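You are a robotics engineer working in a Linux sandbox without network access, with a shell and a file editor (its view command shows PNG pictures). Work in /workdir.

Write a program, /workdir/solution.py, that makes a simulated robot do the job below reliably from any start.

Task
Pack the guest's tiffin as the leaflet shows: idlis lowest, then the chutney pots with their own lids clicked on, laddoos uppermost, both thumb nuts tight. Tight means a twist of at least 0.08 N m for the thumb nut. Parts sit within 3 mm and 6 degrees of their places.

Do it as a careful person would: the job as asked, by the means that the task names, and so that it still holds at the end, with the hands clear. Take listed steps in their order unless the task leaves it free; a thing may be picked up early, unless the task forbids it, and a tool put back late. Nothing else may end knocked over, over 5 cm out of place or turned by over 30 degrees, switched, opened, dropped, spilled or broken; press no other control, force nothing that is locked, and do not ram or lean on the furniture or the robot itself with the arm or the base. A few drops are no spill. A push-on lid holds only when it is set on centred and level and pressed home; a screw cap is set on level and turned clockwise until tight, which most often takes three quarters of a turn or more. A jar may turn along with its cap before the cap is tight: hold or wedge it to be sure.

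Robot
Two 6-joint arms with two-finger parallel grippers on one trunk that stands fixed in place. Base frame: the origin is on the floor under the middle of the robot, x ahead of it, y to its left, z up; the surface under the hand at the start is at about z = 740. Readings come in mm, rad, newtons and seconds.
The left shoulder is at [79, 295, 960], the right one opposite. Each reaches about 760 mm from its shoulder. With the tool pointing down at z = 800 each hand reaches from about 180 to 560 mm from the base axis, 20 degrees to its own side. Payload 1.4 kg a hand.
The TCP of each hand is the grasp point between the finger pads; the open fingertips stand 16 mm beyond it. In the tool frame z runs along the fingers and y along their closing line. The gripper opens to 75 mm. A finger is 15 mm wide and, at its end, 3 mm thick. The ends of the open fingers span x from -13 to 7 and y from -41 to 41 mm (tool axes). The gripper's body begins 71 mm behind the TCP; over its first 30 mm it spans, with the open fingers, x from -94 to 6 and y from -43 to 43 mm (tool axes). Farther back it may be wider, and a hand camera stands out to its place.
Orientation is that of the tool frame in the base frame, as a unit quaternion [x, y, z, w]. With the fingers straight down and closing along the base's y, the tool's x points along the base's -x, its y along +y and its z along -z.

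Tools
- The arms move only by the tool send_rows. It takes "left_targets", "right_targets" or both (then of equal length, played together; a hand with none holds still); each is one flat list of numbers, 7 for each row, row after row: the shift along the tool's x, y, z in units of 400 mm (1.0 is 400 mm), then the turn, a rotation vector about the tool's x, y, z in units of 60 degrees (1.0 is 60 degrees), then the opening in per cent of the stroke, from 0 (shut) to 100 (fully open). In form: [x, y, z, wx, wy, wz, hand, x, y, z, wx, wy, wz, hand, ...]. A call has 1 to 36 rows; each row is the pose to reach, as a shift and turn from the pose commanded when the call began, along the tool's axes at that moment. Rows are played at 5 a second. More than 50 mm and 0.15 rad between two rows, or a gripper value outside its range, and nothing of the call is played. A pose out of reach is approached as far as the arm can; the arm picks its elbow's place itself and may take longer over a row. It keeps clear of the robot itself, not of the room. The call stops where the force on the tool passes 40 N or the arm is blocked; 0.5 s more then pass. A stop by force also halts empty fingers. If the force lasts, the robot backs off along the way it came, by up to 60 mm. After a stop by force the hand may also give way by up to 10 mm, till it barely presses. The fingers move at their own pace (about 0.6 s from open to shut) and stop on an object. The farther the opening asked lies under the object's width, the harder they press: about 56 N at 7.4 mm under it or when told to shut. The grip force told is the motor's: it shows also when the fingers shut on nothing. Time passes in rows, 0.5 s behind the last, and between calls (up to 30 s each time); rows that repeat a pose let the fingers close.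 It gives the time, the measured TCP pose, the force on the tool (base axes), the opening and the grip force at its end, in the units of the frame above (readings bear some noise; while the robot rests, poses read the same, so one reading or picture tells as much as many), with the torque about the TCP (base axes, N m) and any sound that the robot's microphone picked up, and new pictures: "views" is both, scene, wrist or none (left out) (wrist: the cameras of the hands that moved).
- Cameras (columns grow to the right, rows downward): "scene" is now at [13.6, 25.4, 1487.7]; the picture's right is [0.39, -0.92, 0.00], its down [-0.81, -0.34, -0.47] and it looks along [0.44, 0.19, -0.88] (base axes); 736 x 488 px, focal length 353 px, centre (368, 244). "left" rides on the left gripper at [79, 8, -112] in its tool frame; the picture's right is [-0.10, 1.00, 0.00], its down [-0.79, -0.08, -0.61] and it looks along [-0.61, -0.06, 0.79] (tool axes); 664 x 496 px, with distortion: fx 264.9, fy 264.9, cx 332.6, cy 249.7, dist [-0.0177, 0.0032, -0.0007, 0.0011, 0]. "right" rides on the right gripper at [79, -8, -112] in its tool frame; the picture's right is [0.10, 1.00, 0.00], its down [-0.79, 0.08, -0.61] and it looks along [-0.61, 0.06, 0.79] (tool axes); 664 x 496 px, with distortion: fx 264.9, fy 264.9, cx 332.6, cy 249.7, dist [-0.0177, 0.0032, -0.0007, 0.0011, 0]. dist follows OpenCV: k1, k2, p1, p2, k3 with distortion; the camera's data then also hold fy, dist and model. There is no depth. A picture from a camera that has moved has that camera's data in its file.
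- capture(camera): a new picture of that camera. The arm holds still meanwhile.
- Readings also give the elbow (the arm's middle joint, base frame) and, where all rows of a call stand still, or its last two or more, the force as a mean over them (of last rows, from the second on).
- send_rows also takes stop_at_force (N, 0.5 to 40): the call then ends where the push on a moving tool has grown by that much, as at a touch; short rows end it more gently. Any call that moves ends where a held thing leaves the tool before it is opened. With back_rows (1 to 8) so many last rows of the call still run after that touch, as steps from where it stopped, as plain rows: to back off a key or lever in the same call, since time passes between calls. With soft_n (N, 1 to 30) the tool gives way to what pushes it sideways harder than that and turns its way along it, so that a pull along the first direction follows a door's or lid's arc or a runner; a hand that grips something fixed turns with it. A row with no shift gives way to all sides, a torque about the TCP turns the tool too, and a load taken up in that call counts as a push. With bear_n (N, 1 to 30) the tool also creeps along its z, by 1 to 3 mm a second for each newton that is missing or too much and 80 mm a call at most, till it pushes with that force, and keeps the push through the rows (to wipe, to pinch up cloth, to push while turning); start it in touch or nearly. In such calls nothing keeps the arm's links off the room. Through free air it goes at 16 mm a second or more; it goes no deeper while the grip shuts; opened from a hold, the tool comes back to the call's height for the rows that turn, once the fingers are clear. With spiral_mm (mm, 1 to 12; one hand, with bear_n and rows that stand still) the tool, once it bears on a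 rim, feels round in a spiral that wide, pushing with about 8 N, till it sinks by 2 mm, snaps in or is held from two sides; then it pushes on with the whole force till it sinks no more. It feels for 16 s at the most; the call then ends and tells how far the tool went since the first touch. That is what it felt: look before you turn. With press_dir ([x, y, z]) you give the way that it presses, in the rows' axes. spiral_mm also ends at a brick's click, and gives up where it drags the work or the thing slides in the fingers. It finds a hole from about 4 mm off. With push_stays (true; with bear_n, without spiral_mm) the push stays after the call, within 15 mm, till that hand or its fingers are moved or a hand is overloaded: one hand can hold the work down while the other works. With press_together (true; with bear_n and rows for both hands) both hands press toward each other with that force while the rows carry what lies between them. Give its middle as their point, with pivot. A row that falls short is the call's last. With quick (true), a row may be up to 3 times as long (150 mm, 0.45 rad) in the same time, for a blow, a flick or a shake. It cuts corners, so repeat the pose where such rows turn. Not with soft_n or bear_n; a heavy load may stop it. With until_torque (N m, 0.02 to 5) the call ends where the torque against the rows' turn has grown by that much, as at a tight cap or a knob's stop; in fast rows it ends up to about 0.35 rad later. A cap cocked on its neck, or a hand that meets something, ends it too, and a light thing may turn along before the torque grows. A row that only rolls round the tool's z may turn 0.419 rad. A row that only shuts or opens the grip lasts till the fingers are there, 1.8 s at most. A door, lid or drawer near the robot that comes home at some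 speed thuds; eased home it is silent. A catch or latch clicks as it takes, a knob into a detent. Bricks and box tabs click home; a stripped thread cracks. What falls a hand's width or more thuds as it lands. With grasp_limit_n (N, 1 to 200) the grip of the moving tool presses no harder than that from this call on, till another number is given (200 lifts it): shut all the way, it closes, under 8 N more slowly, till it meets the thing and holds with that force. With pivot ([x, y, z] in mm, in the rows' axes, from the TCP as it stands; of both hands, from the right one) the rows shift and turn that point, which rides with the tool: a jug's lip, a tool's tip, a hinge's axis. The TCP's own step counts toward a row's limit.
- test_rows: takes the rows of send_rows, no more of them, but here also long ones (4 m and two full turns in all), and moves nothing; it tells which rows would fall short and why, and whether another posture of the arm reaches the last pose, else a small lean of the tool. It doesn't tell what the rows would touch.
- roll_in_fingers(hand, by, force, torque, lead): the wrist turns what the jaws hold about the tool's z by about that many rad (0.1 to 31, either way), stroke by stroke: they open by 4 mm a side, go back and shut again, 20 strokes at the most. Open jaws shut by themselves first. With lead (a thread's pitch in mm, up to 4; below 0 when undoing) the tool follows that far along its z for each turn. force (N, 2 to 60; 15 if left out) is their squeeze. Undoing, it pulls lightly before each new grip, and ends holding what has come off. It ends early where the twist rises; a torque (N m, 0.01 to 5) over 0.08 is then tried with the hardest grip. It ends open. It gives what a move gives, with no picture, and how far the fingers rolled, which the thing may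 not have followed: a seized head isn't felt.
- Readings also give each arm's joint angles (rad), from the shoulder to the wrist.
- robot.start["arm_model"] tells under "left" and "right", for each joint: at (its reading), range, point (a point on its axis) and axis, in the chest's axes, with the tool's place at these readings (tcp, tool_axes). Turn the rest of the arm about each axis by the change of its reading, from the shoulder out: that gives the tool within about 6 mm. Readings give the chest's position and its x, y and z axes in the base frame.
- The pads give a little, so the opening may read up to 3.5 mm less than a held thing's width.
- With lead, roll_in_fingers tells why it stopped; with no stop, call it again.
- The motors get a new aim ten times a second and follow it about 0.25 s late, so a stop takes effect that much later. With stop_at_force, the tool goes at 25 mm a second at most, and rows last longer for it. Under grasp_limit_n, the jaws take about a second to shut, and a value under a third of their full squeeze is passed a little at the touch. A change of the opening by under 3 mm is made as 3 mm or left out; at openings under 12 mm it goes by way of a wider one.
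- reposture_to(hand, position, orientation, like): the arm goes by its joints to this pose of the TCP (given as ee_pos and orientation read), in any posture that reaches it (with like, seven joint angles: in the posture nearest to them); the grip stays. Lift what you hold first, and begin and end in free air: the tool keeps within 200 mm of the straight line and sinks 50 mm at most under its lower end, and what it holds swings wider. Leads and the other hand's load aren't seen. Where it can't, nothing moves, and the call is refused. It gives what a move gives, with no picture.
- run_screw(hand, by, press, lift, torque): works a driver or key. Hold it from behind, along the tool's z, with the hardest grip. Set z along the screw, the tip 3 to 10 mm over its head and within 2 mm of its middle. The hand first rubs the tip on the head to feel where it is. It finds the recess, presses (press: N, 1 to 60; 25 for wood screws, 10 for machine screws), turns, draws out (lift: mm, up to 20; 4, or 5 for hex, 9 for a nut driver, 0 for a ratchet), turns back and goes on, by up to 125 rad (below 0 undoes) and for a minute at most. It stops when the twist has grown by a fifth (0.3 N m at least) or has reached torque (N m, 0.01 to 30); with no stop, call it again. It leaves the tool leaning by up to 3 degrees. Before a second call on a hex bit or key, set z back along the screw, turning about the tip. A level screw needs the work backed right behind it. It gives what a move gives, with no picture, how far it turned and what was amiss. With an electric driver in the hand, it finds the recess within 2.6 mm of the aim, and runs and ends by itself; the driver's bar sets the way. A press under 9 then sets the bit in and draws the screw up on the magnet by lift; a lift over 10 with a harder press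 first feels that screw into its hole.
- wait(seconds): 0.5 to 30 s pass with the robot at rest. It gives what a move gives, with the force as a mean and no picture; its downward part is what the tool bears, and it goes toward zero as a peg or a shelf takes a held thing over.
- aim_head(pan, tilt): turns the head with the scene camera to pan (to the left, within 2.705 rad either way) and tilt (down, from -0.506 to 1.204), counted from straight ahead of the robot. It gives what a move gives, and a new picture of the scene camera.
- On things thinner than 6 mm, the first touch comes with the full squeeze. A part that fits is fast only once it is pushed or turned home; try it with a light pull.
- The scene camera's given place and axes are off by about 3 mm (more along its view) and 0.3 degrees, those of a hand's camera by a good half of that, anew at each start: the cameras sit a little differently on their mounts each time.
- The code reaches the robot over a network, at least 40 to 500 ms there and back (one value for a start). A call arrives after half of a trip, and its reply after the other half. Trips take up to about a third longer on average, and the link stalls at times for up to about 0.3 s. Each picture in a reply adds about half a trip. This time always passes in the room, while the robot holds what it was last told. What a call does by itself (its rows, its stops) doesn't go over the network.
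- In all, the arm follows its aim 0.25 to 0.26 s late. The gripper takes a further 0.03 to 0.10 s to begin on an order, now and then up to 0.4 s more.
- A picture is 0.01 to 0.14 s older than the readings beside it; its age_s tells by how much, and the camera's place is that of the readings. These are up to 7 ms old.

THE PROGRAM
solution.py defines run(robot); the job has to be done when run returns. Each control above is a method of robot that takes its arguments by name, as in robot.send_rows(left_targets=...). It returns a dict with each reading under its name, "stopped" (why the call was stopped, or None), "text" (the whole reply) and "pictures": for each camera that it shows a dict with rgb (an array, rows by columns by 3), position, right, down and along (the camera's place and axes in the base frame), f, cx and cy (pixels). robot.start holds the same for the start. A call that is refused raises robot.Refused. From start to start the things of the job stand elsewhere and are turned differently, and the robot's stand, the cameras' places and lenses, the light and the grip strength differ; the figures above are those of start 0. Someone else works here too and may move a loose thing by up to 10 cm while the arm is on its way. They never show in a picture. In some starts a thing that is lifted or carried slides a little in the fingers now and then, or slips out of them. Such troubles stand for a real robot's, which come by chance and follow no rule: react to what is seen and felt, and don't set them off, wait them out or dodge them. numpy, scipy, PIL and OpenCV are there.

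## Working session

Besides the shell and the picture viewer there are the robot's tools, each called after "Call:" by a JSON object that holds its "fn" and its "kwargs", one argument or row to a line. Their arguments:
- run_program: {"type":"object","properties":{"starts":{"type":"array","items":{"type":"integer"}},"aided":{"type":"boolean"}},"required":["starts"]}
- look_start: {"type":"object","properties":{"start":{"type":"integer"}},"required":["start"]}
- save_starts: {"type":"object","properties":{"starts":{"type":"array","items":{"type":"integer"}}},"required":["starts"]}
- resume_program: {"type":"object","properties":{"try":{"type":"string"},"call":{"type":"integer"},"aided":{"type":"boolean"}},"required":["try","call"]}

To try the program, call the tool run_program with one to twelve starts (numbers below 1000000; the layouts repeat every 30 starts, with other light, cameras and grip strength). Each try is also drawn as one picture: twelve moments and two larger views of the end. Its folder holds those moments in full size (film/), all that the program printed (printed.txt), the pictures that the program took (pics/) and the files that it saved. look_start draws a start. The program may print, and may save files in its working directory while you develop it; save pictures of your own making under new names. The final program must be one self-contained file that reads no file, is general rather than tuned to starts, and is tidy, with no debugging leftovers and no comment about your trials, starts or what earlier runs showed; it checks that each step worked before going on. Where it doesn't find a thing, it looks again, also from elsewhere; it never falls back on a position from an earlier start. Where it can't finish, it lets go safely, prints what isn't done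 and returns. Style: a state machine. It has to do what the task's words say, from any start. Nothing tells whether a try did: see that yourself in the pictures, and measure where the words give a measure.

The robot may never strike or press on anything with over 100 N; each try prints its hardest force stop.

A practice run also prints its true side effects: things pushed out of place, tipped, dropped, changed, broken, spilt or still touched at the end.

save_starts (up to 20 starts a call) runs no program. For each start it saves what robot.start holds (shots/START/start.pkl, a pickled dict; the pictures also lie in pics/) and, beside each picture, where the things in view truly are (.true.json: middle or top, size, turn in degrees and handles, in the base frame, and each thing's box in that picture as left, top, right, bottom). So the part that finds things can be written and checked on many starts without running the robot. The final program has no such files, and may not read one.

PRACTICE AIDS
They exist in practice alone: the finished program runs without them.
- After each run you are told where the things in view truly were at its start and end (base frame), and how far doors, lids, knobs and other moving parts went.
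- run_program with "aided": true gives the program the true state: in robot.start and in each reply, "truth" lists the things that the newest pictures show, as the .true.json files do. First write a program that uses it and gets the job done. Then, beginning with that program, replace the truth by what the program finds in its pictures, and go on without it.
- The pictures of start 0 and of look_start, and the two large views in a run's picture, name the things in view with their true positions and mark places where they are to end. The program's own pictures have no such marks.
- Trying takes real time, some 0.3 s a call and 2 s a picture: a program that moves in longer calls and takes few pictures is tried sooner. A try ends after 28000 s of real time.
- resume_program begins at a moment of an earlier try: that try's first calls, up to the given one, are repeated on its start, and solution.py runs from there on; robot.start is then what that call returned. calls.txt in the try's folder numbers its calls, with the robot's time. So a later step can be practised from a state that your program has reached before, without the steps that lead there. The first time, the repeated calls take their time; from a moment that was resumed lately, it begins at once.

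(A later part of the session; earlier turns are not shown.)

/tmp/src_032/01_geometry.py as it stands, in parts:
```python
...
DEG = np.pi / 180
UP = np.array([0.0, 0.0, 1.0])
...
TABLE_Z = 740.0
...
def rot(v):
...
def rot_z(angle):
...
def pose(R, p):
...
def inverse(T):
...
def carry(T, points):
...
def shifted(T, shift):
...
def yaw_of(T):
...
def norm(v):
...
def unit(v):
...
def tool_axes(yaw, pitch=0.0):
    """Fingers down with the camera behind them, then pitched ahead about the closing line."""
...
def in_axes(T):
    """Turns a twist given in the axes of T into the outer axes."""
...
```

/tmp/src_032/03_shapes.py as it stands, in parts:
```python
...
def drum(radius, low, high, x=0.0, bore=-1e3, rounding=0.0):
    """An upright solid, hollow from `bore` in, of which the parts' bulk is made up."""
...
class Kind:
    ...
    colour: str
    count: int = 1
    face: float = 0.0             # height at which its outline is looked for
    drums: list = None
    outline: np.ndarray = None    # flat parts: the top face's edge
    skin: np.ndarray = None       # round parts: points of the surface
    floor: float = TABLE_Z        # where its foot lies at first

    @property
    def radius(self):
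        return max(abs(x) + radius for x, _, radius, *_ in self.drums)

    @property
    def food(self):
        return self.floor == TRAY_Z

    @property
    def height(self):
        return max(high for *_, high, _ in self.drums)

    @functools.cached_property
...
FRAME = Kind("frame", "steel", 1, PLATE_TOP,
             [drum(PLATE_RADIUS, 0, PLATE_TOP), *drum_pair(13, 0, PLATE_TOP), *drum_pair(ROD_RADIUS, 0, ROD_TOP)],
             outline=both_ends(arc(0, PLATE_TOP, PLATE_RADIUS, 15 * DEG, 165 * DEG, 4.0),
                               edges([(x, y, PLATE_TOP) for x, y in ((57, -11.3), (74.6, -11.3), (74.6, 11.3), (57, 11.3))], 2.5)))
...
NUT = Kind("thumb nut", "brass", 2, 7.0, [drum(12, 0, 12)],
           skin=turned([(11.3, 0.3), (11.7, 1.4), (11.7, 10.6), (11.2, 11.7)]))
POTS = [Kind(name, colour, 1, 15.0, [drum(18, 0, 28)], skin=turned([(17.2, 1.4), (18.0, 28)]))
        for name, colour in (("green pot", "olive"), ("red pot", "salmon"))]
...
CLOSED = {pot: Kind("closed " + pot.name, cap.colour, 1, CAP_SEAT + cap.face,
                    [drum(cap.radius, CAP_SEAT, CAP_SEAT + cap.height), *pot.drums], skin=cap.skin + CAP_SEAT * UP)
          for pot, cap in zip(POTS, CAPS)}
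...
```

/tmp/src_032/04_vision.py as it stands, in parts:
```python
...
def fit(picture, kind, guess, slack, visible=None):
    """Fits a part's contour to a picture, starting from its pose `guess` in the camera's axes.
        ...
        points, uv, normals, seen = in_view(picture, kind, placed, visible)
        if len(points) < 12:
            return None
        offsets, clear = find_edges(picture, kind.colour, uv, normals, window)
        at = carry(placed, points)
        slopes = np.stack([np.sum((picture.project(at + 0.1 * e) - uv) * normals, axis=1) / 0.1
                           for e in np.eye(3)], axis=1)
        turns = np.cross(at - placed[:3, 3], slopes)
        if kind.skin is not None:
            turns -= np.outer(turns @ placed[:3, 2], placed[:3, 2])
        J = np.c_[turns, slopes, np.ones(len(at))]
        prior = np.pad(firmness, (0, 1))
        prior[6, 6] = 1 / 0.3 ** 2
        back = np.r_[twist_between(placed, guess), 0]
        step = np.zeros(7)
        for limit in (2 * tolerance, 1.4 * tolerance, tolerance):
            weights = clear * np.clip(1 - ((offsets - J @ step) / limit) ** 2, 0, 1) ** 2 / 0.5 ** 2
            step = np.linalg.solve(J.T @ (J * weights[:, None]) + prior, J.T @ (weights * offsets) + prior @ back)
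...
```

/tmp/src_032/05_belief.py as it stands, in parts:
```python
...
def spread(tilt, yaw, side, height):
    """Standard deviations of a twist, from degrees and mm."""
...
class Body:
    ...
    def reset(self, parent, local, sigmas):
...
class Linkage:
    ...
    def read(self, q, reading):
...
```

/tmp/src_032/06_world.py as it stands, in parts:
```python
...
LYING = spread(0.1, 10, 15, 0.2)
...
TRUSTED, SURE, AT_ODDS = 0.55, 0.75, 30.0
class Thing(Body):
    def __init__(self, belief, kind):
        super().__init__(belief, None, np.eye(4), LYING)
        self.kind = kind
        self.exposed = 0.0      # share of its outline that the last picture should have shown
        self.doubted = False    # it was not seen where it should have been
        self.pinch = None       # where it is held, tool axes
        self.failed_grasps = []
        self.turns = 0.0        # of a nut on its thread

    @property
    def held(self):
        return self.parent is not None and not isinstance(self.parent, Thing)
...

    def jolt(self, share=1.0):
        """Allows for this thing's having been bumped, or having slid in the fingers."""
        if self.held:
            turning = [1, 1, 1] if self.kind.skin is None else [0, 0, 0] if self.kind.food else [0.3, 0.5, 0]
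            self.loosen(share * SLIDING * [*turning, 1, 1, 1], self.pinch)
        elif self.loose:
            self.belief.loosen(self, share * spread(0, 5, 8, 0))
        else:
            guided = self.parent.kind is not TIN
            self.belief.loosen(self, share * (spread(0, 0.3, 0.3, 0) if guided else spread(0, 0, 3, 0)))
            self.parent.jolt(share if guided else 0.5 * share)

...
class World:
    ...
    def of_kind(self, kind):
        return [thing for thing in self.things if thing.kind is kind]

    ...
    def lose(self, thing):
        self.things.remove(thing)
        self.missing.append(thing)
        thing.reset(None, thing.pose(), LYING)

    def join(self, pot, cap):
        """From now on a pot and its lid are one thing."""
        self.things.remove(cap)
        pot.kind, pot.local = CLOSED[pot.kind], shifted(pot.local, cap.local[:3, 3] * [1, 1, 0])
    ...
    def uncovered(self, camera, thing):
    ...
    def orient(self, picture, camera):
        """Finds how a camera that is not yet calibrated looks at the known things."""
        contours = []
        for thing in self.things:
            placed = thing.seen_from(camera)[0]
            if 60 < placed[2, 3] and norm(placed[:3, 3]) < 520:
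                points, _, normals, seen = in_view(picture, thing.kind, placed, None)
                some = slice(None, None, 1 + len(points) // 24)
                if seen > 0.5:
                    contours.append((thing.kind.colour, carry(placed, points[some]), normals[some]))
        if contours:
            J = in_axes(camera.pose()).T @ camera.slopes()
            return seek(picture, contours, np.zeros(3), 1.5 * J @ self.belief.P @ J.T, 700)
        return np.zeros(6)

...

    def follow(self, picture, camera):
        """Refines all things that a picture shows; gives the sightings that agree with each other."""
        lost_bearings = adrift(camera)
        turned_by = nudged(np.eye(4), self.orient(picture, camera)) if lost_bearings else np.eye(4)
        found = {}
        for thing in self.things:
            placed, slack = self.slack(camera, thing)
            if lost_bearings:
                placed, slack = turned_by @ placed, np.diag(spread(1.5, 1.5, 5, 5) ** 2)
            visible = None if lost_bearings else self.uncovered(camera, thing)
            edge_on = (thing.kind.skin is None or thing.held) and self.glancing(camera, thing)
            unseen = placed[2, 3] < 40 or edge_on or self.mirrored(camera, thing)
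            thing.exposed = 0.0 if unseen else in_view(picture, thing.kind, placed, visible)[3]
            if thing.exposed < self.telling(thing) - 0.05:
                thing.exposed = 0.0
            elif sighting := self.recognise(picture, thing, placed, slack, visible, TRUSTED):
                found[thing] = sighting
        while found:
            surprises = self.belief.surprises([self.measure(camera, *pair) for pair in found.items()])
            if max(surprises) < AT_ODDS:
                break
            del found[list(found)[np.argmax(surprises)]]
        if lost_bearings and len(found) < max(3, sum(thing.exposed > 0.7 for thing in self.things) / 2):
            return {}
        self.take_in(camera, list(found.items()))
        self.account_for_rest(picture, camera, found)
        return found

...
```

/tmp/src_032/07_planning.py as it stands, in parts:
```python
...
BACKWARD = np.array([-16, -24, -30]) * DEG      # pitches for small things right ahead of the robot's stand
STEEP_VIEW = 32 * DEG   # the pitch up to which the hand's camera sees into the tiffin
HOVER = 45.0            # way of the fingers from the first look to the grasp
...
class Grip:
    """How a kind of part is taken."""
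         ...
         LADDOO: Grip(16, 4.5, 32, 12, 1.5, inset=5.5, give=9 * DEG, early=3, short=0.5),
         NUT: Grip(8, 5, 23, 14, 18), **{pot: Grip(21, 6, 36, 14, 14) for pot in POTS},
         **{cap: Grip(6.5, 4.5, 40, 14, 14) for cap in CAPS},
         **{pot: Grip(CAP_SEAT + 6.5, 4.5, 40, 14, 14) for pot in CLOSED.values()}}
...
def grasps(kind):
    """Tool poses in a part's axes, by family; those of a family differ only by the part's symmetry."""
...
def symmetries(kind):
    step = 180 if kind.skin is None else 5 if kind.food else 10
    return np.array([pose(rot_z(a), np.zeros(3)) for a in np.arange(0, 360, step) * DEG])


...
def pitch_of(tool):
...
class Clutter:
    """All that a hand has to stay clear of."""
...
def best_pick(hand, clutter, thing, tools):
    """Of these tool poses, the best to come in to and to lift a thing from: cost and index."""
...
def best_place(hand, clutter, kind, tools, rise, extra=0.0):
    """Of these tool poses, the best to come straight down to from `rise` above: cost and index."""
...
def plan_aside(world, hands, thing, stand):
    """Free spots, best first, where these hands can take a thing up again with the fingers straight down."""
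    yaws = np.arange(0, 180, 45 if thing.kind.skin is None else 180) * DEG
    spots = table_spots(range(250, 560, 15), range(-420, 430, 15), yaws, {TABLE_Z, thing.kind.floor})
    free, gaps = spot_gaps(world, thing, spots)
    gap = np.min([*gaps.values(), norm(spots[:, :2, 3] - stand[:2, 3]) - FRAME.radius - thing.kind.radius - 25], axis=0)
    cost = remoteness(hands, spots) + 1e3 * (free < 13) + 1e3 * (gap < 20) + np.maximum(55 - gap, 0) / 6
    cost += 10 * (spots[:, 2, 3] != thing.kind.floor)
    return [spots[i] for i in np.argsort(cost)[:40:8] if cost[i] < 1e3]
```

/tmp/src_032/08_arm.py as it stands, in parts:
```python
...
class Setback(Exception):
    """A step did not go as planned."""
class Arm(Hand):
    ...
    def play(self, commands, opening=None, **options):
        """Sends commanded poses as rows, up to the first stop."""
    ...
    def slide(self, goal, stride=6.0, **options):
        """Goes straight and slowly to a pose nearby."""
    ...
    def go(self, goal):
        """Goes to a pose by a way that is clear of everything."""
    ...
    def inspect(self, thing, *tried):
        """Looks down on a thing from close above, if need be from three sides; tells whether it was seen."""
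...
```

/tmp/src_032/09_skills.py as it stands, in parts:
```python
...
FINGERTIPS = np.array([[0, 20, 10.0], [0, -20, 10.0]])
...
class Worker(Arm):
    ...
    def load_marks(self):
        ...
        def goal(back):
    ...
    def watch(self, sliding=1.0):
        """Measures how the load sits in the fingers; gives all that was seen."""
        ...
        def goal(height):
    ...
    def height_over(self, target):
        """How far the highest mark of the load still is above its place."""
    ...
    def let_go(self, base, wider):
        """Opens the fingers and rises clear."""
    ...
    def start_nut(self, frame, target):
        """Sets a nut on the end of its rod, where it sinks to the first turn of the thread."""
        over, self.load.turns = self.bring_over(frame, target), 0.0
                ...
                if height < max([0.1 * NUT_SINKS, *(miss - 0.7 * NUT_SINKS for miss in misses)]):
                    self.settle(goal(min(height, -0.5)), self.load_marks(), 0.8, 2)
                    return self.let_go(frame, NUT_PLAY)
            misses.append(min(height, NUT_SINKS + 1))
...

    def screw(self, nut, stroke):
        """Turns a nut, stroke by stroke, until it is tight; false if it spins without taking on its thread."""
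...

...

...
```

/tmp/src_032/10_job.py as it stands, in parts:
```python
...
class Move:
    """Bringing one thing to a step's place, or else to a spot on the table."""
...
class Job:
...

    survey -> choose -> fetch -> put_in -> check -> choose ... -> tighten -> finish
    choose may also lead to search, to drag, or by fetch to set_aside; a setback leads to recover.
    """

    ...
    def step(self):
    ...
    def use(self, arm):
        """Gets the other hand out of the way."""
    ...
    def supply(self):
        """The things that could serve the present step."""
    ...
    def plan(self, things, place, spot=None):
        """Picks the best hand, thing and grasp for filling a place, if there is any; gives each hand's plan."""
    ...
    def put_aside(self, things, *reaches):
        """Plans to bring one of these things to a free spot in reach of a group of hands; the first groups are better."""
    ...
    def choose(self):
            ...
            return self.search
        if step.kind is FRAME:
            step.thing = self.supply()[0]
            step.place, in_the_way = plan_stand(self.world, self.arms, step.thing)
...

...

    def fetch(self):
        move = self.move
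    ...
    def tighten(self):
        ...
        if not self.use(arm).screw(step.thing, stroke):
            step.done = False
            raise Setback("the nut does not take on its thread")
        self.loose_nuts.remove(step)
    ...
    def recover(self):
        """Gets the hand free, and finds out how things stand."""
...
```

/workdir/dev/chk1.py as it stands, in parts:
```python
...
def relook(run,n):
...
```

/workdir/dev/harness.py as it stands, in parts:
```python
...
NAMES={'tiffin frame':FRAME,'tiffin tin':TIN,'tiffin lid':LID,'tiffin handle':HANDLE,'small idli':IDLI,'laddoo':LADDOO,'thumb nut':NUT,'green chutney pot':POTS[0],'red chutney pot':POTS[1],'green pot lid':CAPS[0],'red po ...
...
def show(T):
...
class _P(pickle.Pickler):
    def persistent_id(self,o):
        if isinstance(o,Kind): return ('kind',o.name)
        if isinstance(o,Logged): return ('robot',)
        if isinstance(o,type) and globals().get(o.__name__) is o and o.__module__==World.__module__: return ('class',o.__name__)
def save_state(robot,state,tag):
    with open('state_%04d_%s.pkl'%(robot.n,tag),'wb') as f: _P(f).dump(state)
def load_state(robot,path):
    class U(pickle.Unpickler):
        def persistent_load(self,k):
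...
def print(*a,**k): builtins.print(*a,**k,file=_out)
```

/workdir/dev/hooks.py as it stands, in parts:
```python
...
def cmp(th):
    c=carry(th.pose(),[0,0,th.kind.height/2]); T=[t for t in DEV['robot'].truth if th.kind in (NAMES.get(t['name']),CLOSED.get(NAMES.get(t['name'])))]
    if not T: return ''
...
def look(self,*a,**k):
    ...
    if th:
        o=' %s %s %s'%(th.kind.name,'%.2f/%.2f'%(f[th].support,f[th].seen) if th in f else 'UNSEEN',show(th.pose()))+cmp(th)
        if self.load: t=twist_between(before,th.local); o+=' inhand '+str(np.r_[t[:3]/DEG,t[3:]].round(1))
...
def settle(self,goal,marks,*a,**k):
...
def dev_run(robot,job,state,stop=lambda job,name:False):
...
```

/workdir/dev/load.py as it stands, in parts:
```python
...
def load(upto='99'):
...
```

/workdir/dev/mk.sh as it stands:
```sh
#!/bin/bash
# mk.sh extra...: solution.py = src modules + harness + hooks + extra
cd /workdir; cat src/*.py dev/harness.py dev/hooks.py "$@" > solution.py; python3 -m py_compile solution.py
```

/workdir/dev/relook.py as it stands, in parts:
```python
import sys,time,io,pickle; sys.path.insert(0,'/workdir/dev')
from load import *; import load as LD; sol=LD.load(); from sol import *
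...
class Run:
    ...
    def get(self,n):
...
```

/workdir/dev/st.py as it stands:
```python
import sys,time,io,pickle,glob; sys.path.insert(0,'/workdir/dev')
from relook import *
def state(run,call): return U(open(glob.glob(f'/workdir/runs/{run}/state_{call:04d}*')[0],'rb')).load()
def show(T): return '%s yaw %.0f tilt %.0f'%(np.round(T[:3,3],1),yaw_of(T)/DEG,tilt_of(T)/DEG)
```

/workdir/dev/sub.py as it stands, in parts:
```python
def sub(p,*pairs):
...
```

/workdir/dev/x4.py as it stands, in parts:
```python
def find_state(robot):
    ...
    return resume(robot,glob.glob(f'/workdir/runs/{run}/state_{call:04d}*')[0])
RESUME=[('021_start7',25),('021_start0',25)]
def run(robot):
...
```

```bash
cd /workdir/dev; cat > /tmp/p1.py <<'E'
import sys; sys.path.insert(0,'/workdir/dev')
from sub import sub
sub('src/03_shapes.py',
("""POTS = [Kind(name""","""# The x axis of a nut on its rim points out of the face that was on top.
STANDING_NUT = replace(NUT, face=12.0, drums=[drum(12, 0, 23.4, rounding=4)],
                       skin=carry(pose(rot([0, 90 * DEG, 0]), [-6, 0, 11.7]), NUT.skin))
POTS = [Kind(name"""))
sub('src/04_vision.py',
("""        if kind.skin is not None:
            turns -=""","""        if kind.skin is not None and kind is not STANDING_NUT:
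            turns -="""))
sub('src/06_world.py',
("""        self.turns = 0.0        # of a nut on its thread
""","""        self.turns = 0.0        # of a nut on its thread
        self.upright = True     # a nut is the right way up; None if that is not known
        self.fallen = False     # it has yet to be seen whether a nut came to rest on a face or on its rim
"""),
("""    def jolt(self, share=1.0):""","""    @property
    def awry(self):
        return self.fallen or self.upright is False or self.kind is STANDING_NUT

    def jolt(self, share=1.0):"""),
("if thing.kind is kind]","if thing.kind.name == kind.name]"),
("""        thing.reset(None, thing.pose(), LYING)

    def join""","""        thing.reset(None, thing.pose(), LYING)
        if thing.kind in (NUT, STANDING_NUT):
            thing.kind, thing.upright, thing.fallen = NUT, None, True

    def join"""),
("""    def follow(self, picture, camera):""",'''    def tell_stance(self, picture, camera, nut):
        """Sees from close above whether a fallen nut lies on a face or stands on its rim."""
        lens, was = camera.pose(), nut.pose()
        way = (lens - was)[:3, 3]
        if norm(way) > 320 or unit(way)[2] < 0.8:
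            return
        root, visible = in_axes(inverse(lens)) * spread(0.4, 10, 7, 2), self.uncovered(camera, nut)
        fits = [fit(picture, kind, inverse(lens) @ was @ pose(rot_z(turn * DEG), np.zeros(3)), root @ root.T, visible)
                for kind, turn in [(NUT, 0), *((STANDING_NUT, turn) for turn in range(-80, 90, 20))]]
        best = max(filter(None, fits), key=lambda sighting: sighting.support * sighting.seen, default=None)
        if best and best.support * best.seen > SURE and best.fill > 0.25:
            placed = lens @ best.placed
            if best.kind is not nut.kind and (placed - was)[:3, 3] @ was[:3, 0] > 0:     # it has toppled on by itself
                nut.upright = None
            nut.kind, nut.fallen = best.kind, False
            nut.reset(None, pose(rot_z(yaw_of(placed)), [*placed[:2, 3], was[2, 3]]), LYING)

    def follow(self, picture, camera):'''),
("""        for thing in self.things:
            placed, slack = self.slack(camera, thing)
""","""        for thing in self.things:
            if thing.fallen and thing.loose:
                self.tell_stance(picture, camera, thing)
            placed, slack = self.slack(camera, thing)
"""))
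sub('src/07_planning.py',
("""         NUT: Grip(8, 5, 23, 14, 18), **{pot: Grip(21, 6, 36, 14, 14) for pot in POTS},
""","""         NUT: Grip(8, 5, 23, 14, 28), STANDING_NUT: Grip(12, 6, 23, 14, 28),
         **{pot: Grip(21, 6, 36, 14, 14) for pot in POTS},
"""),
("step = 180 if kind.skin is None else 5","step = 180 if kind.skin is None or kind is STANDING_NUT else 5"),
("""    return [spots[i] for i in np.argsort(cost)[:40:8] if cost[i] < 1e3]
""",'''    return [spots[i] for i in np.argsort(cost)[:40:8] if cost[i] < 1e3]


def plan_tumble(hand, world, nut, stand):
    """Cost, grasp and the tool's last pose for tipping a nut from a face on to its rim, or on from there."""
    before, after, best = Clutter(world), Clutter(world, [nut]), (np.inf, None, None)
    spots = [spot[:3, 3] for spot in plan_aside(world, [hand], nut, stand)]
    for family, pitch in itertools.product(grasps(nut.kind), FLATTEST):
        turn = pitch - np.arcsin(family[0, 0, 2])
        if abs(turn) < TIPPING[nut.kind]:
            continue
        skin = carry(inverse(family[0]), nut.kind.skin)
        tools = np.array([pose(R, spot - R @ skin[np.argmin(skin @ R[2])]) for spot in spots
                          for R in (tool_axes(yaw * DEG, pitch) for yaw in range(0, 360, 15))])
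        if nut.kind is STANDING_NUT and nut.upright is False:      # the face that was on top has to go down
            family = family[[int(turn > 0)]]
        picking, first = best_pick(hand, before, nut, nut.pose() @ family)
        placing, last = best_place(hand, after, nut.kind, tools, 40)
        if (cost := picking + placing + 9 - abs(turn) / (10 * DEG)) < best[0]:
            best = cost, family[first], tools[last]
    return best
'''),
("""STEEP_VIEW = ""","""FLATTEST = np.array([45, -32]) * DEG            # pitches that the table just allows
TIPPING = {NUT: 70 * DEG, STANDING_NUT: 44 * DEG}       # turns after which a nut falls on to its next side
STEEP_VIEW = """))
sub('src/09_skills.py',
("""                    self.settle(goal(min(height, -0.5)), self.load_marks(), 0.8, 2)
""","""                    if not self.load.upright:
                        self.try_thread(target)
                    self.settle(goal(min(height, -0.5)), self.load_marks(), 0.8, 2)
"""),
("""    def screw(self, nut, stroke):""",'''    def try_thread(self, target):
        """Pushes on a nut that has fallen: upside down it finds no thread, and slides down its rod."""
        start = self.command
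        self.play([shifted(start, -depth * UP) for depth in (2, 4, 6, 6)])
        self.watch(0.4)
        height = self.height_over(target)
        self.play([shifted(start, -depth * UP) for depth in (3, 0, 0)])
        if height < -4.5:
            self.load.upright = False
            raise Setback("the nut is upside down")

    def tumble(self, tool):
        """Lets a nut go at such a slant that it falls on to its next side."""
        nut = self.load
        self.go(shifted(tool, 40 * UP))
        self.watch()
        tool = shifted(tool, (TABLE_Z - carry(tool @ nut.local, nut.kind.skin)[:, 2].min()) * UP)
        self.slide(tool)
        self.settle(tool, FINGERTIPS, 1.0, 3)
        (x, y, _), top = carry(nut.pose(), nut.kind.skin).mean(axis=0), nut.pose()[:3, 2]
        self.let_go(None, 12)
        nut.reset(None, pose(rot_z(np.arctan2(top[1], top[0])), [x, y, TABLE_Z]), LYING)
        nut.kind, nut.upright = (STANDING_NUT, nut.upright) if nut.kind is NUT else (NUT, None)
        nut.fallen = True

    def screw(self, nut, stroke):'''))
sub('src/10_job.py',
("""    choose may also lead to search, to drag, or by fetch to set_aside; a setback leads to recover.""",
"""    choose may also lead to search, drag, examine or turn_over, or by fetch to set_aside; a setback leads to recover."""),
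("""        if step.kind is FRAME:
            step.thing = self.supply()[0]""","""        if any(thing.awry for thing in self.supply()):
            return self.examine if any(thing.fallen for thing in self.supply()) else self.turn_over
        if step.kind is FRAME:
            step.thing = self.supply()[0]"""),
("""    def fetch(self):""",'''    def examine(self):
        """Looks how a fallen nut has come to rest."""
        nut = next(thing for thing in self.supply() if thing.fallen)
        arm = self.use(min(self.arms, key=lambda arm: norm(arm.chain.base[:2] - nut.pose()[:2, 3])))
        arm.inspect(nut)
        if nut.fallen:
            arm.inspect(nut, arm.pose())
        nut.fallen = False
        return self.choose

    def turn_over(self):
        """Gives a quarter turn to a nut that is upside down or stands on its rim."""
        nut = next(thing for thing in self.supply() if thing.awry)
        cost, grasp, tool, arm = min(((*plan_tumble(arm, self.world, nut, self.steps[0].place), arm) for arm in self.arms),
                                     key=lambda plan: plan[0])
        if cost > 20:
            return self.put_aside([nut], self.arms, self.arms[:1], self.arms[1:])
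        self.step.detours += 1
        self.move = Move(arm, nut, grasp, tool)
        self.fetch()
        arm.tumble(tool)
        return self.choose

    def fetch(self):'''),
("""            step.done = False
            raise Setback("the nut does not take""","""            step.done, step.thing.upright = False, bool(step.thing.upright)
            raise Setback("the nut does not take"""))
sub('dev/harness.py',
("        if isinstance(o,Kind): return ('kind',o.name)","        if o is STANDING_NUT: return ('class','STANDING_NUT')\n        if isinstance(o,Kind): return ('kind',o.name)"),
("def save_state(","Thing.fallen=False; Thing.upright=True\ndef save_state("))
sub('dev/relook.py',("class U(","Thing.fallen=False; Thing.upright=True\nclass U("))
sub('dev/hooks.py',("if th.kind in (NAMES.get(t['name']),CLOSED.get(NAMES.get(t['name'])))]","if th.kind in (NAMES.get(t['name']),CLOSED.get(NAMES.get(t['name']))) or th.kind.name==t['name']]"),
("o=' %s %s %s'%(th.kind.name,","o=' %s %s %s'%(th.kind.name+' (rim)'*(th.kind is STANDING_NUT),"))
E
python3 /tmp/p1.py; cat load.py
cat > stance.py <<'E'
import sys; sys.path.insert(0,'/workdir/dev')
from st import *
import sol
run=sys.argv[1]; R=Run(run)
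ns=list(map(int,sys.argv[2:])) or sorted(int(f[-9:-5]) for f in glob.glob(f'/workdir/runs/{run}/raw/*.look'))
rng=np.random.default_rng(0)
for n in ns:
    try: w,cam,p,r=R.get(n)
    except Exception as e: continue
    for nut in w.of_kind(NUT):
        if not nut.loose: continue
        T=[t for t in r['truth'] if t['name']=='thumb nut' and norm(np.array(t['centre'][:2])-nut.pose()[:2,3])<25]
        way=(cam.pose()-nut.pose())[:3,3]
        if not T or norm(way)>320 or unit(way)[2]<0.8: continue
        nut.local=shifted(nut.local,np.r_[rng.normal(0,5,2),0])
        fits=[]; f0=sol.fit
        def spy(*a,**k):
            s=f0(*a,**k); fits.append(s); return s
        sol.fit=spy; nut.fallen=True; t0=time.time(); w.tell_stance(p,cam,nut); sol.fit=f0
        sc=[s.support*s.seen if s else 0 for s in fits]
        print(n,'d %.0f slant %.0f'%(norm(way),np.arccos(unit(way)[2])/DEG),'tilt',T[0]['tilt'],'flat %.2f rim %.2f'%(sc[0],max(sc[1:])),'->','none' if nut.fallen else 'RIM' if nut.kind is STANDING_NUT else 'flat',show(nut.pose()),T[0]['centre'],T[0]['yaw'],'%.2fs'%(time.time()-t0))
E
export OMP_NUM_THREADS=1; python3 stance.py 032_start170
```

```text
import glob,pickle,sys
import numpy as np
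np.set_printoptions(precision=2,suppress=True,linewidth=170)
def load(upto='99'):
    g={'__name__':'sol'}
    import types
    m=types.ModuleType('sol'); sys.modules['sol']=m
    for f in sorted(glob.glob('/workdir/src/*.py')):
        if f.split('/')[-1][:2]<=upto: exec(compile(open(f).read(),f,'exec'),m.__dict__)
    return m
def readT(r,s):
    from scipy.spatial.transform import Rotation
    T=np.eye(4); T[:3,:3]=Rotation.from_quat(r[s+'_orientation']).as_matrix(); T[:3,3]=r[s+'_ee_pos']; return T
class Lazy(dict):
    def __getitem__(self,k):
        import cv2
        v=dict.__getitem__(self,k)
        if k!='rgb' or isinstance(v,np.ndarray): return v
        return cv2.imdecode(np.frombuffer(v,np.uint8),1) if isinstance(v,bytes) else cv2.imread('/workdir/runs/%s/%s'%(self['run'],v))
def log(run):
    import cv2
    L=pickle.load(open(f'/workdir/runs/{run}/log.pkl','rb'))
    for n,k,r in L:
        for k,p in r.get('pictures',{}).items(): r['pictures'][k]=Lazy(p,run=run)
    return L
25 d 308 slant 18 tilt 0 flat 0.00 rim 0.00 -> none [379.5 195.2 740.3] yaw 0 tilt 0 [377.0, 194.0, 746.0] -95.0 0.03s
37 d 246 slant 34 tilt 0 flat 0.85 rim 0.62 -> flat [380.  196.1 740.3] yaw 0 tilt 0 [377.0, 194.0, 746.0] -95.0 0.27s
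49 d 300 slant 6 tilt 0 flat 0.00 rim 0.00 -> none [376.2 197.8 740.3] yaw 0 tilt 0 [377.0, 194.0, 746.0] -95.0 0.02s
51 d 288 slant 7 tilt 0 flat 0.42 rim 0.27 -> none [385.4 200.7 740.3] yaw 0 tilt 0 [377.0, 194.0, 746.0] -95.0 0.18s
56 d 258 slant 8 tilt 0 flat 0.00 rim 0.00 -> none [375.4 189.7 740.3] yaw 0 tilt 0 [377.0, 194.0, 746.0] -95.0 0.02s
58 d 317 slant 32 tilt 0 flat 1.00 rim 0.77 -> flat [379.  195.4 740.3] yaw 0 tilt 0 [377.0, 194.0, 746.0] -95.0 0.19s
60 d 303 slant 34 tilt 0 flat 1.00 rim 0.73 -> flat [378.4 195.5 740.3] yaw 0 tilt 0 [377.0, 194.0, 746.0] -95.0 0.23s
85 d 318 slant 19 tilt 0 flat 0.00 rim 0.00 -> none [372.2 193.  740.3] yaw 0 tilt 0 [377.0, 194.0, 746.0] -95.0 0.02s
87 d 275 slant 22 tilt 0 flat 0.00 rim 0.00 -> none [375.7 195.1 740.3] yaw 0 tilt 0 [377.0, 194.0, 746.0] -95.0 0.03s
91 d 277 slant 22 tilt 0 flat 0.00 rim 0.00 -> none [380.5 201.9 740.3] yaw 0 tilt 0 [377.0, 194.0, 746.0] -95.0 0.02s
93 d 264 slant 23 tilt 0 flat 0.00 rim 0.00 -> none [377.8 203.5 740.3] yaw 0 tilt 0 [377.0, 194.0, 746.0] -95.0 0.02s
95 d 214 slant 29 tilt 0 flat 0.00 rim 0.00 -> none [375.1 198.4 740.3] yaw 0 tilt 0 [377.0, 194.0, 746.0] -95.0 0.00s
103 d 192 slant 33 tilt 0 flat 0.00 rim 0.00 -> none [383.  197.2 740.3] yaw 0 tilt 0 [377.0, 194.0, 746.0] -95.0 0.00s
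182 d 314 slant 37 tilt 0 flat 0.67 rim 0.62 -> none [374.3 192.1 740.4] yaw 0 tilt 0 [377.0, 194.0, 746.0] -95.0 0.27s
252 d 319 slant 19 tilt 0 flat 0.00 rim 0.00 -> none [375.6 197.8 740.4] yaw -0 tilt 0 [377.0, 194.0, 746.0] -95.0 0.03s
254 d 276 slant 22 tilt 0 flat 0.00 rim 0.00 -> none [372.8 195.7 740.4] yaw -0 tilt 0 [377.0, 194.0, 746.0] -95.0 0.03s
258 d 278 slant 22 tilt 0 flat 0.00 rim 0.00 -> none [377.1 199.4 740.4] yaw -0 tilt 0 [377.0, 194.0, 746.0] -95.0 0.02s
262 d 279 slant 22 tilt 0 flat 0.00 rim 0.00 -> none [379.  198.5 740.4] yaw -0 tilt 0 [377.0, 194.0, 746.0] -95.0 0.02s
264 d 265 slant 23 tilt 0 flat 0.00 rim 0.00 -> none [374.6 196.1 740.4] yaw -0 tilt 0 [377.0, 194.0, 746.0] -95.0 0.02s
266 d 232 slant 26 tilt 0 flat 0.00 rim 0.00 -> none [381.8 204.2 740.4] yaw -0 tilt 0 [377.0, 194.0, 746.0] -95.0 0.00s
268 d 202 slant 31 tilt 0 flat 0.00 rim 0.00 -> none [371.6 204.3 740.4] yaw -0 tilt 0 [377.0, 194.0, 746.0] -95.0 0.00s
270 d 198 slant 31 tilt 0 flat 0.00 rim 0.00 -> none [384.6 200.6 740.5] yaw -0 tilt 0 [377.0, 194.0, 746.0] -95.0 0.00s
274 d 227 slant 27 tilt 0 flat 0.00 rim 0.00 -> none [379.2 195.2 740.5] yaw -0 tilt 0 [377.0, 194.0, 746.0] -95.0 0.00s
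280 d 208 slant 23 tilt 0 flat 1.00 rim 0.56 -> flat [378.3 195.2 740.5] yaw -0 tilt 0 [377.0, 194.0, 746.0] -95.0 0.29s
282 d 172 slant 28 tilt 0 flat 0.94 rim 0.52 -> flat [377.6 195.9 740.5] yaw 0 tilt 0 [377.0, 194.0, 746.0] -95.0 0.29s
289 d 165 slant 29 tilt 0 flat 0.92 rim 0.52 -> flat [377.7 196.2 740.5] yaw 0 tilt 0 [377.0, 194.0, 746.0] -95.0 0.28s
456 d 302 slant 31 tilt 0 flat 0.00 rim 0.00 -> none [377.7 200.  740.6] yaw -0 tilt 0 [377.0, 194.0, 746.0] -95.0 0.01s
460 d 300 slant 31 tilt 0 flat 0.00 rim 0.00 -> none [371.3 198.7 740.6] yaw -0 tilt 0 [377.0, 194.0, 746.0] -95.0 0.01s
464 d 299 slant 31 tilt 0 flat 0.00 rim 0.00 -> none [379.8 200.2 740.6] yaw -0 tilt 0 [377.0, 194.0, 746.0] -95.0 0.01s
469 d 287 slant 32 tilt 0 flat 0.00 rim 0.00 -> none [371.8 193.4 740.6] yaw -0 tilt 0 [377.0, 194.0, 746.0] -95.0 0.02s
471 d 263 slant 36 tilt 0 flat 0.00 rim 0.00 -> none [375.5 190.9 740.6] yaw -0 tilt 0 [377.0, 194.0, 746.0] -95.0 0.00sTraceback (most recent call last):
  File "/workdir/dev/stance.py", line 21, in <module>
    print(n,'d %.0f slant %.0f'%(norm(way),np.arccos(unit(way)[2])/DEG),'tilt',T[0]['tilt'],'flat %.2f rim %.2f'%(sc[0],max(sc[1:])),'->','none' if nut.fallen else 'RIM' if nut.kind is STANDING_NUT else 'flat',show(nut.pose()),T[0]['centre'],T[0]['yaw'],'%.2fs'%(time.time()-t0))
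                                                                                                                  ~~^^^
IndexError: list index out of range
```

```bash
cd /workdir/dev; sed -i 's/        sc=\[s.support/        if not fits or not any(fits): continue\n        sc=[s.support/' stance.py; export OMP_NUM_THREADS=1; python3 stance.py 032_start170 $(ls ../runs/032_start170/raw/*.look | sed 's/.*\/0*//; s/.look//' | awk '$1>720 && $1<870'); 
cat > tumb.py <<'E'
import sys; sys.path.insert(0,'/workdir/dev')
from st import *
for run,call in (('032_start170',747),('032_start170',825),('032_start170',1063),('030_start100',846),('030_start100',888)):
    job=state(run,call); w=job.world; nut=min(job.supply(),key=lambda t:t.pose()[0,3]); print(run,call,show(nut.pose()))
    for kind,yaw,up in [(NUT,0,False)]+[(STANDING_NUT,y,u) for y in (0,50,90,140) for u in (None,False) if nut.loose]:
        nut.kind=kind; nut.upright=up
        if nut.loose: nut.local=pose(rot_z(yaw*DEG),nut.local[:3,3])
        o=''
        t0=time.time()
        for arm in job.arms:
            c,g,t=plan_tumble(arm,w,nut,job.steps[0].place)
            if g is None: o+=' | %s none'%arm.side; continue
            T=nut.pose()@g; o+=' | %s %.1f pick yaw %.0f pitch %.0f -> %s yaw %.0f pitch %.0f'%(arm.side,c,np.arctan2(-T[0,1],T[1,1])/DEG,pitch_of(T)/DEG,t[:3,3].round(),np.arctan2(-t[0,1],t[1,1])/DEG,pitch_of(t)/DEG)
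        print('  ','rim' if kind is STANDING_NUT else 'flat',yaw,up,o,'%.1fs'%(time.time()-t0))
E
python3 tumb.py
```

```text
723 d 207 slant 22 tilt 0 flat 0.92 rim 0.58 -> flat [378.1 197.1 740.6] yaw -1 tilt 0 [377.0, 194.0, 746.0] -95.0 0.20s
725 d 167 slant 29 tilt 0 flat 0.94 rim 0.62 -> flat [378.5 197.1 740.6] yaw -1 tilt 0 [377.0, 194.0, 746.0] -95.0 0.19s
750 d 208 slant 24 tilt 90 flat 0.38 rim 1.00 -> RIM [376.1 136.6 740. ] yaw -100 tilt 0 [376.0, 134.0, 752.0] -11.0 0.20s
752 d 166 slant 29 tilt 90 flat 0.42 rim 1.00 -> RIM [375.8 136.4 740. ] yaw -102 tilt 0 [376.0, 134.0, 752.0] -11.0 0.19s
758 d 189 slant 26 tilt 90 flat 0.27 rim 0.79 -> RIM [378.3 129.8 740. ] yaw 40 tilt 0 [378.0, 127.0, 752.0] -50.0 0.17s
760 d 183 slant 0 tilt 90 flat 0.27 rim 0.98 -> RIM [377.4 129.9 740. ] yaw 40 tilt 0 [378.0, 127.0, 752.0] -50.0 0.20s
762 d 180 slant 1 tilt 90 flat 0.23 rim 1.00 -> RIM [378.3 130.3 740. ] yaw -140 tilt 0 [378.0, 127.0, 752.0] -50.0 0.19s
764 d 181 slant 0 tilt 90 flat 0.27 rim 1.00 -> RIM [379.5 129.3 740. ] yaw -140 tilt 0 [378.0, 127.0, 752.0] -50.0 0.19s
769 d 206 slant 23 tilt 90 flat 0.29 rim 0.79 -> RIM [378.2 129.8 740. ] yaw 41 tilt 0 [378.0, 127.0, 752.0] -50.0 0.20s
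771 d 167 slant 29 tilt 90 flat 0.38 rim 0.96 -> RIM [378.9 129.7 740. ] yaw 40 tilt 0 [378.0, 127.0, 752.0] -50.0 0.18s
777 d 189 slant 26 tilt 90 flat 0.33 rim 0.94 -> RIM [374.8 131.7 740. ] yaw -112 tilt 0 [376.0, 130.0, 752.0] -21.0 0.18s
779 d 183 slant 0 tilt 90 flat 0.23 rim 1.00 -> RIM [374.8 133.  740. ] yaw -111 tilt 0 [376.0, 130.0, 752.0] -21.0 0.20s
781 d 179 slant 1 tilt 90 flat 0.25 rim 0.98 -> RIM [375.9 132.3 740. ] yaw -111 tilt 0 [376.0, 130.0, 752.0] -21.0 0.19s
784 d 309 slant 31 tilt 0 flat 1.00 rim 0.73 -> flat [514.1  40.2 740.3] yaw 0 tilt 0 [512.0, 37.0, 746.0] 143.0 0.21s
784 d 264 slant 0 tilt 90 flat 0.27 rim 1.00 -> RIM [376.5 132.6 740. ] yaw -111 tilt 0 [376.0, 130.0, 752.0] -21.0 0.20s
789 d 205 slant 23 tilt 90 flat 0.48 rim 1.00 -> RIM [375.7 131.7 740. ] yaw -111 tilt 0 [376.0, 130.0, 752.0] -21.0 0.30s
791 d 167 slant 29 tilt 90 flat 0.44 rim 0.85 -> RIM [376.2 132.2 740. ] yaw -111 tilt 0 [376.0, 130.0, 752.0] -21.0 0.29s
829 d 207 slant 24 tilt 180 flat 0.77 rim 0.71 -> flat [247.4 117.9 740. ] yaw 0 tilt 0 [247.0, 116.0, 746.0] 148.0 0.19s
831 d 167 slant 29 tilt 180 flat 0.92 rim 0.73 -> flat [247.4 118.6 740. ] yaw 0 tilt 0 [247.0, 116.0, 746.0] 148.0 0.22s
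032_start170 747 [377.3 132.1 740. ] yaw 0 tilt 0
   flat 0 False  | left 2.2 pick yaw -100 pitch 45 -> [368. 312. 764.] yaw 105 pitch 32 | right 2.2 pick yaw 30 pitch 45 -> [ 362. -395.  764.] yaw 60 pitch 32 0.5s
   rim 0 None  | left 3.4 pick yaw -0 pitch 39 -> [366. 316. 759.] yaw 105 pitch 32 | right 3.4 pick yaw -0 pitch 39 -> [ 351. -389.  759.] yaw 105 pitch 32 0.9s
   rim 0 False  | left 3.4 pick yaw -0 pitch 39 -> [366. 316. 759.] yaw 105 pitch 32 | right 3.4 pick yaw -0 pitch 39 -> [ 351. -389.  759.] yaw 105 pitch 32 0.9s
   rim 50 None  | left 2.7 pick yaw 50 pitch 30 -> [358. 287. 757.] yaw 45 pitch 45 | right 9.9 pick yaw 50 pitch 16 -> [ 361. -396.  761.] yaw 60 pitch 32 1.0s
   rim 50 False  | left 4.3 pick yaw 50 pitch 24 -> [367. 313. 761.] yaw 105 pitch 32 | right 9.9 pick yaw 50 pitch 16 -> [ 361. -396.  761.] yaw 60 pitch 32 0.9s
   rim 90 None  | left 2.4 pick yaw -90 pitch 45 -> [366. 317. 758.] yaw 105 pitch 32 | right none 0.9s
   rim 90 False  | left none | right none 0.8s
   rim 140 None  | left 2.4 pick yaw -40 pitch 45 -> [366. 317. 758.] yaw 105 pitch 32 | right none 0.8s
   rim 140 False  | left 4.0 pick yaw -40 pitch 16 -> [360. 289. 758.] yaw 45 pitch 45 | right none 0.8s
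032_start170 825 [247.  118.8 740. ] yaw -0 tilt 0
   flat 0 False  | left 2.2 pick yaw -90 pitch 45 -> [368. 312. 764.] yaw 105 pitch 32 | right 2.2 pick yaw 90 pitch 45 -> [ 362. -395.  764.] yaw 60 pitch 32 0.4s
   rim 0 None  | left 2.7 pick yaw -0 pitch 30 -> [358. 287. 757.] yaw 45 pitch 45 | right 8.7 pick yaw -0 pitch 16 -> [ 360. -221.  758.] yaw 45 pitch 45 0.8s
   rim 0 False  | left none | right none 0.7s
   rim 50 None  | left 2.7 pick yaw 50 pitch 30 -> [358. 287. 757.] yaw 45 pitch 45 | right 8.0 pick yaw 50 pitch 0 -> [ 359. -211.  759.] yaw -0 pitch 45 0.6s
   rim 50 False  | left none | right none 0.5s
   rim 90 None  | left 2.4 pick yaw -90 pitch 45 -> [366. 317. 758.] yaw 105 pitch 32 | right 2.4 pick yaw 90 pitch 45 -> [ 351. -388.  758.] yaw 105 pitch 32 0.8s
   rim 90 False  | left 5.5 pick yaw -90 pitch 0 -> [362. 291. 759.] yaw 45 pitch 45 | right 2.4 pick yaw 90 pitch 45 -> [ 351. -388.  758.] yaw 105 pitch 32 0.6s
   rim 140 None  | left 23.6 pick yaw -40 pitch 0 -> [362. 291. 759.] yaw 45 pitch 45 | right none 0.6s
   rim 140 False  | left 23.6 pick yaw -40 pitch 0 -> [362. 291. 759.] yaw 45 pitch 45 | right none 0.7s
032_start170 1063 [356.3  30.4 891.8] yaw 75 tilt 0
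   flat 0 False  | left 7.3 pick yaw -105 pitch 51 -> [352. 388. 763.] yaw 105 pitch 32 | right 8.0 pick yaw 85 pitch 45 -> [ 384. -207.  764.] yaw -90 pitch 32 0.4s
030_start100 846 [ 359.5 -330.3  740. ] yaw 0 tilt 0
   flat 0 False  | left none | right 2.2 pick yaw 50 pitch 45 -> [ 405. -281.  764.] yaw -60 pitch 32 0.4s
   rim 0 None  | left none | right 3.3 pick yaw -0 pitch 24 -> [ 383. -271.  758.] yaw -0 pitch 45 0.7s
   rim 0 False  | left none | right 4.3 pick yaw -0 pitch 24 -> [ 406. -281.  761.] yaw -60 pitch 32 0.7s
   rim 50 None  | left none | right 2.4 pick yaw 50 pitch 45 -> [ 404. -287.  758.] yaw -75 pitch 32 0.7s
   rim 50 False  | left none | right 2.4 pick yaw 50 pitch 45 -> [ 404. -287.  758.] yaw -75 pitch 32 0.5s
   rim 90 None  | left none | right 2.7 pick yaw 90 pitch 30 -> [ 383. -275.  757.] yaw 15 pitch 45 0.5s
   rim 90 False  | left none | right 2.7 pick yaw -90 pitch 30 -> [ 383. -275.  757.] yaw 15 pitch 45 0.5s
   rim 140 None  | left none | right 2.4 pick yaw -40 pitch 45 -> [ 404. -287.  758.] yaw -75 pitch 32 0.5s
   rim 140 False  | left none | right 3.1 pick yaw -40 pitch 30 -> [ 383. -275.  757.] yaw 15 pitch 45 0.5s
030_start100 888 [321.3   6.6 885.1] yaw 88 tilt 1
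   flat 0 False  | left 10.8 pick yaw -122 pitch 51 -> [416. 389. 763.] yaw 90 pitch 32 | right 11.5 pick yaw 88 pitch 52 -> [ 403. -283.  763.] yaw -75 pitch 32 0.2s
```

```bash
cd /workdir; head -9 dev/x4.py | sed -n '1,9p' > dev/x10.py; cat dev/x10.py | tail -2; python3 - <<'E'
s=open('/workdir/dev/x10.py').read()
s=s[:s.index('RESUME=[')] if 'RESUME=[' in s else s
s+='''RESUME=[('032_start170',747),('030_start100',846)]
def run(robot):
    robot,job=find_state(robot); count=[0]
    for nut in job.world.of_kind(NUT):
        if nut.loose and abs(yaw_of(nut.pose()))<0.03*DEG and nut.pose()[2,3]<740.05: nut.fallen,nut.upright=True,None; print('fallen',show(nut.pose()))
    def stop(job,name):
        count[0]+=name=='recover'
        return count[0]>4 or name=='tighten'
    dev_run(robot,job,job.choose,stop)
'''
open('/workdir/dev/x10.py','w').write(s)
E
cat dev/x10.py; sh dev/mk.sh dev/x10.py; cd dev; python3 - <<'E'
from st import *
for run,call in (('032_start170',747),('030_start100',846)):
    print([(n.loose,yaw_of(n.pose())/DEG,n.pose()[:3,3]) for n in state(run,call).world.of_kind(NUT)])
E
```

```text
    _,run,call=min(best); open('first.txt','w').write(str(call))
    return resume(robot,glob.glob(f'/workdir/runs/{run}/state_{call:04d}*')[0])
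def find_state(robot):
    clock=robot.start['clock']; tcp=np.array(robot.start['left_ee_pos']); best=[]
    for run,call in RESUME:
        r=pickle.load(open(f'/workdir/runs/{run}/log.pkl','rb'))
        try: first=int(open(f'/workdir/runs/{run}/first.txt').read())
        except OSError: first=0
        r=r[call-first][2]; best.append((abs(r['clock']-clock)/3+norm(tcp-r['left_ee_pos'])+norm(np.array(robot.start['right_ee_pos'])-r['right_ee_pos']),run,call))
    _,run,call=min(best); open('first.txt','w').write(str(call))
    return resume(robot,glob.glob(f'/workdir/runs/{run}/state_{call:04d}*')[0])
RESUME=[('032_start170',747),('030_start100',846)]
def run(robot):
    robot,job=find_state(robot); count=[0]
    for nut in job.world.of_kind(NUT):
        if nut.loose and abs(yaw_of(nut.pose()))<0.03*DEG and nut.pose()[2,3]<740.05: nut.fallen,nut.upright=True,None; print('fallen',show(nut.pose()))
    def stop(job,name):
        count[0]+=name=='recover'
        return count[0]>4 or name=='tighten'
    dev_run(robot,job,job.choose,stop)
[(True, np.float64(0.3439225256056048), array([513.23,  39.7 , 740.36])), (True, np.float64(0.0022851186527497193), array([377.3 , 132.11, 739.99]))]
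[(True, np.float64(0.6484969836312906), array([396.89,   0.85, 740.63])), (True, np.float64(0.001091404838114245), array([ 359.5 , -330.29,  740.  ]))]
```

Call:
{"fn": "resume_program", "kwargs": {
  "try": "032_start170",
  "call": 747,
  "aided": true
}}

```text
start 170: the program ran to its end; ended at 1638 s after 104 calls; force stops 0; side effects: none; picture: runs/033_start170/film.png
truly, at the start (base frame, mm): tiffin frame middle [474.0, 154.0, 823.0], turned -90.0 degrees; tiffin tin middle [305.0, 310.0, 763.0], turned -95.0 degrees; tiffin tin middle [439.0, 479.0, 763.0], turned 5.0 degrees; tiffin tin middle [561.0, 335.0, 763.0], turned -5.0 degrees; tiffin lid middle [769.0, 407.0, 752.0], turned 177.0 degrees; tiffin handle middle [324.0, 107.0, 761.0], turned -176.0 degrees; small idli middle [567.0, -104.0, 754.0], turned -96.0 degrees; small idli middle [559.0, -184.0, 754.0], turned -96.0 degrees; small idli middle [551.0, -263.0, 754.0], turned -96.0 degrees; laddoo middle [494.0, -78.0, 759.0], turned -96.0 degrees; laddoo middle [487.0, -143.0, 759.0], turned -96.0 degrees; laddoo middle [480.0, -208.0, 759.0], turned -96.0 degrees; laddoo middle [473.0, -272.0, 759.0], turned -96.0 degrees; green chutney pot middle [301.0, -80.0, 754.0], turned -17.0 degrees; red chutney pot middle [318.0, -275.0, 754.0], turned -153.0 degrees; thumb nut middle [377.0, 194.0, 746.0], turned -95.0 degrees
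truly, at the end (base frame, mm): tiffin frame middle [340.0, -32.0, 823.0], turned -105.0 degrees; tiffin tin middle [338.0, -32.0, 768.0], turned -104.0 degrees; tiffin tin middle [339.0, -32.0, 808.0], turned -105.0 degrees; tiffin lid middle [339.0, -34.0, 877.0], turned 76.0 degrees; tiffin handle middle [339.0, -32.0, 912.0], turned -104.0 degrees; thumb nut middle [356.0, 30.0, 907.0], turned -102.0 degrees; thumb nut middle [323.0, -94.0, 907.0], turned 118.0 degrees; snack platter middle [522.0, -180.0, 744.0], turned -96.0 degrees
```

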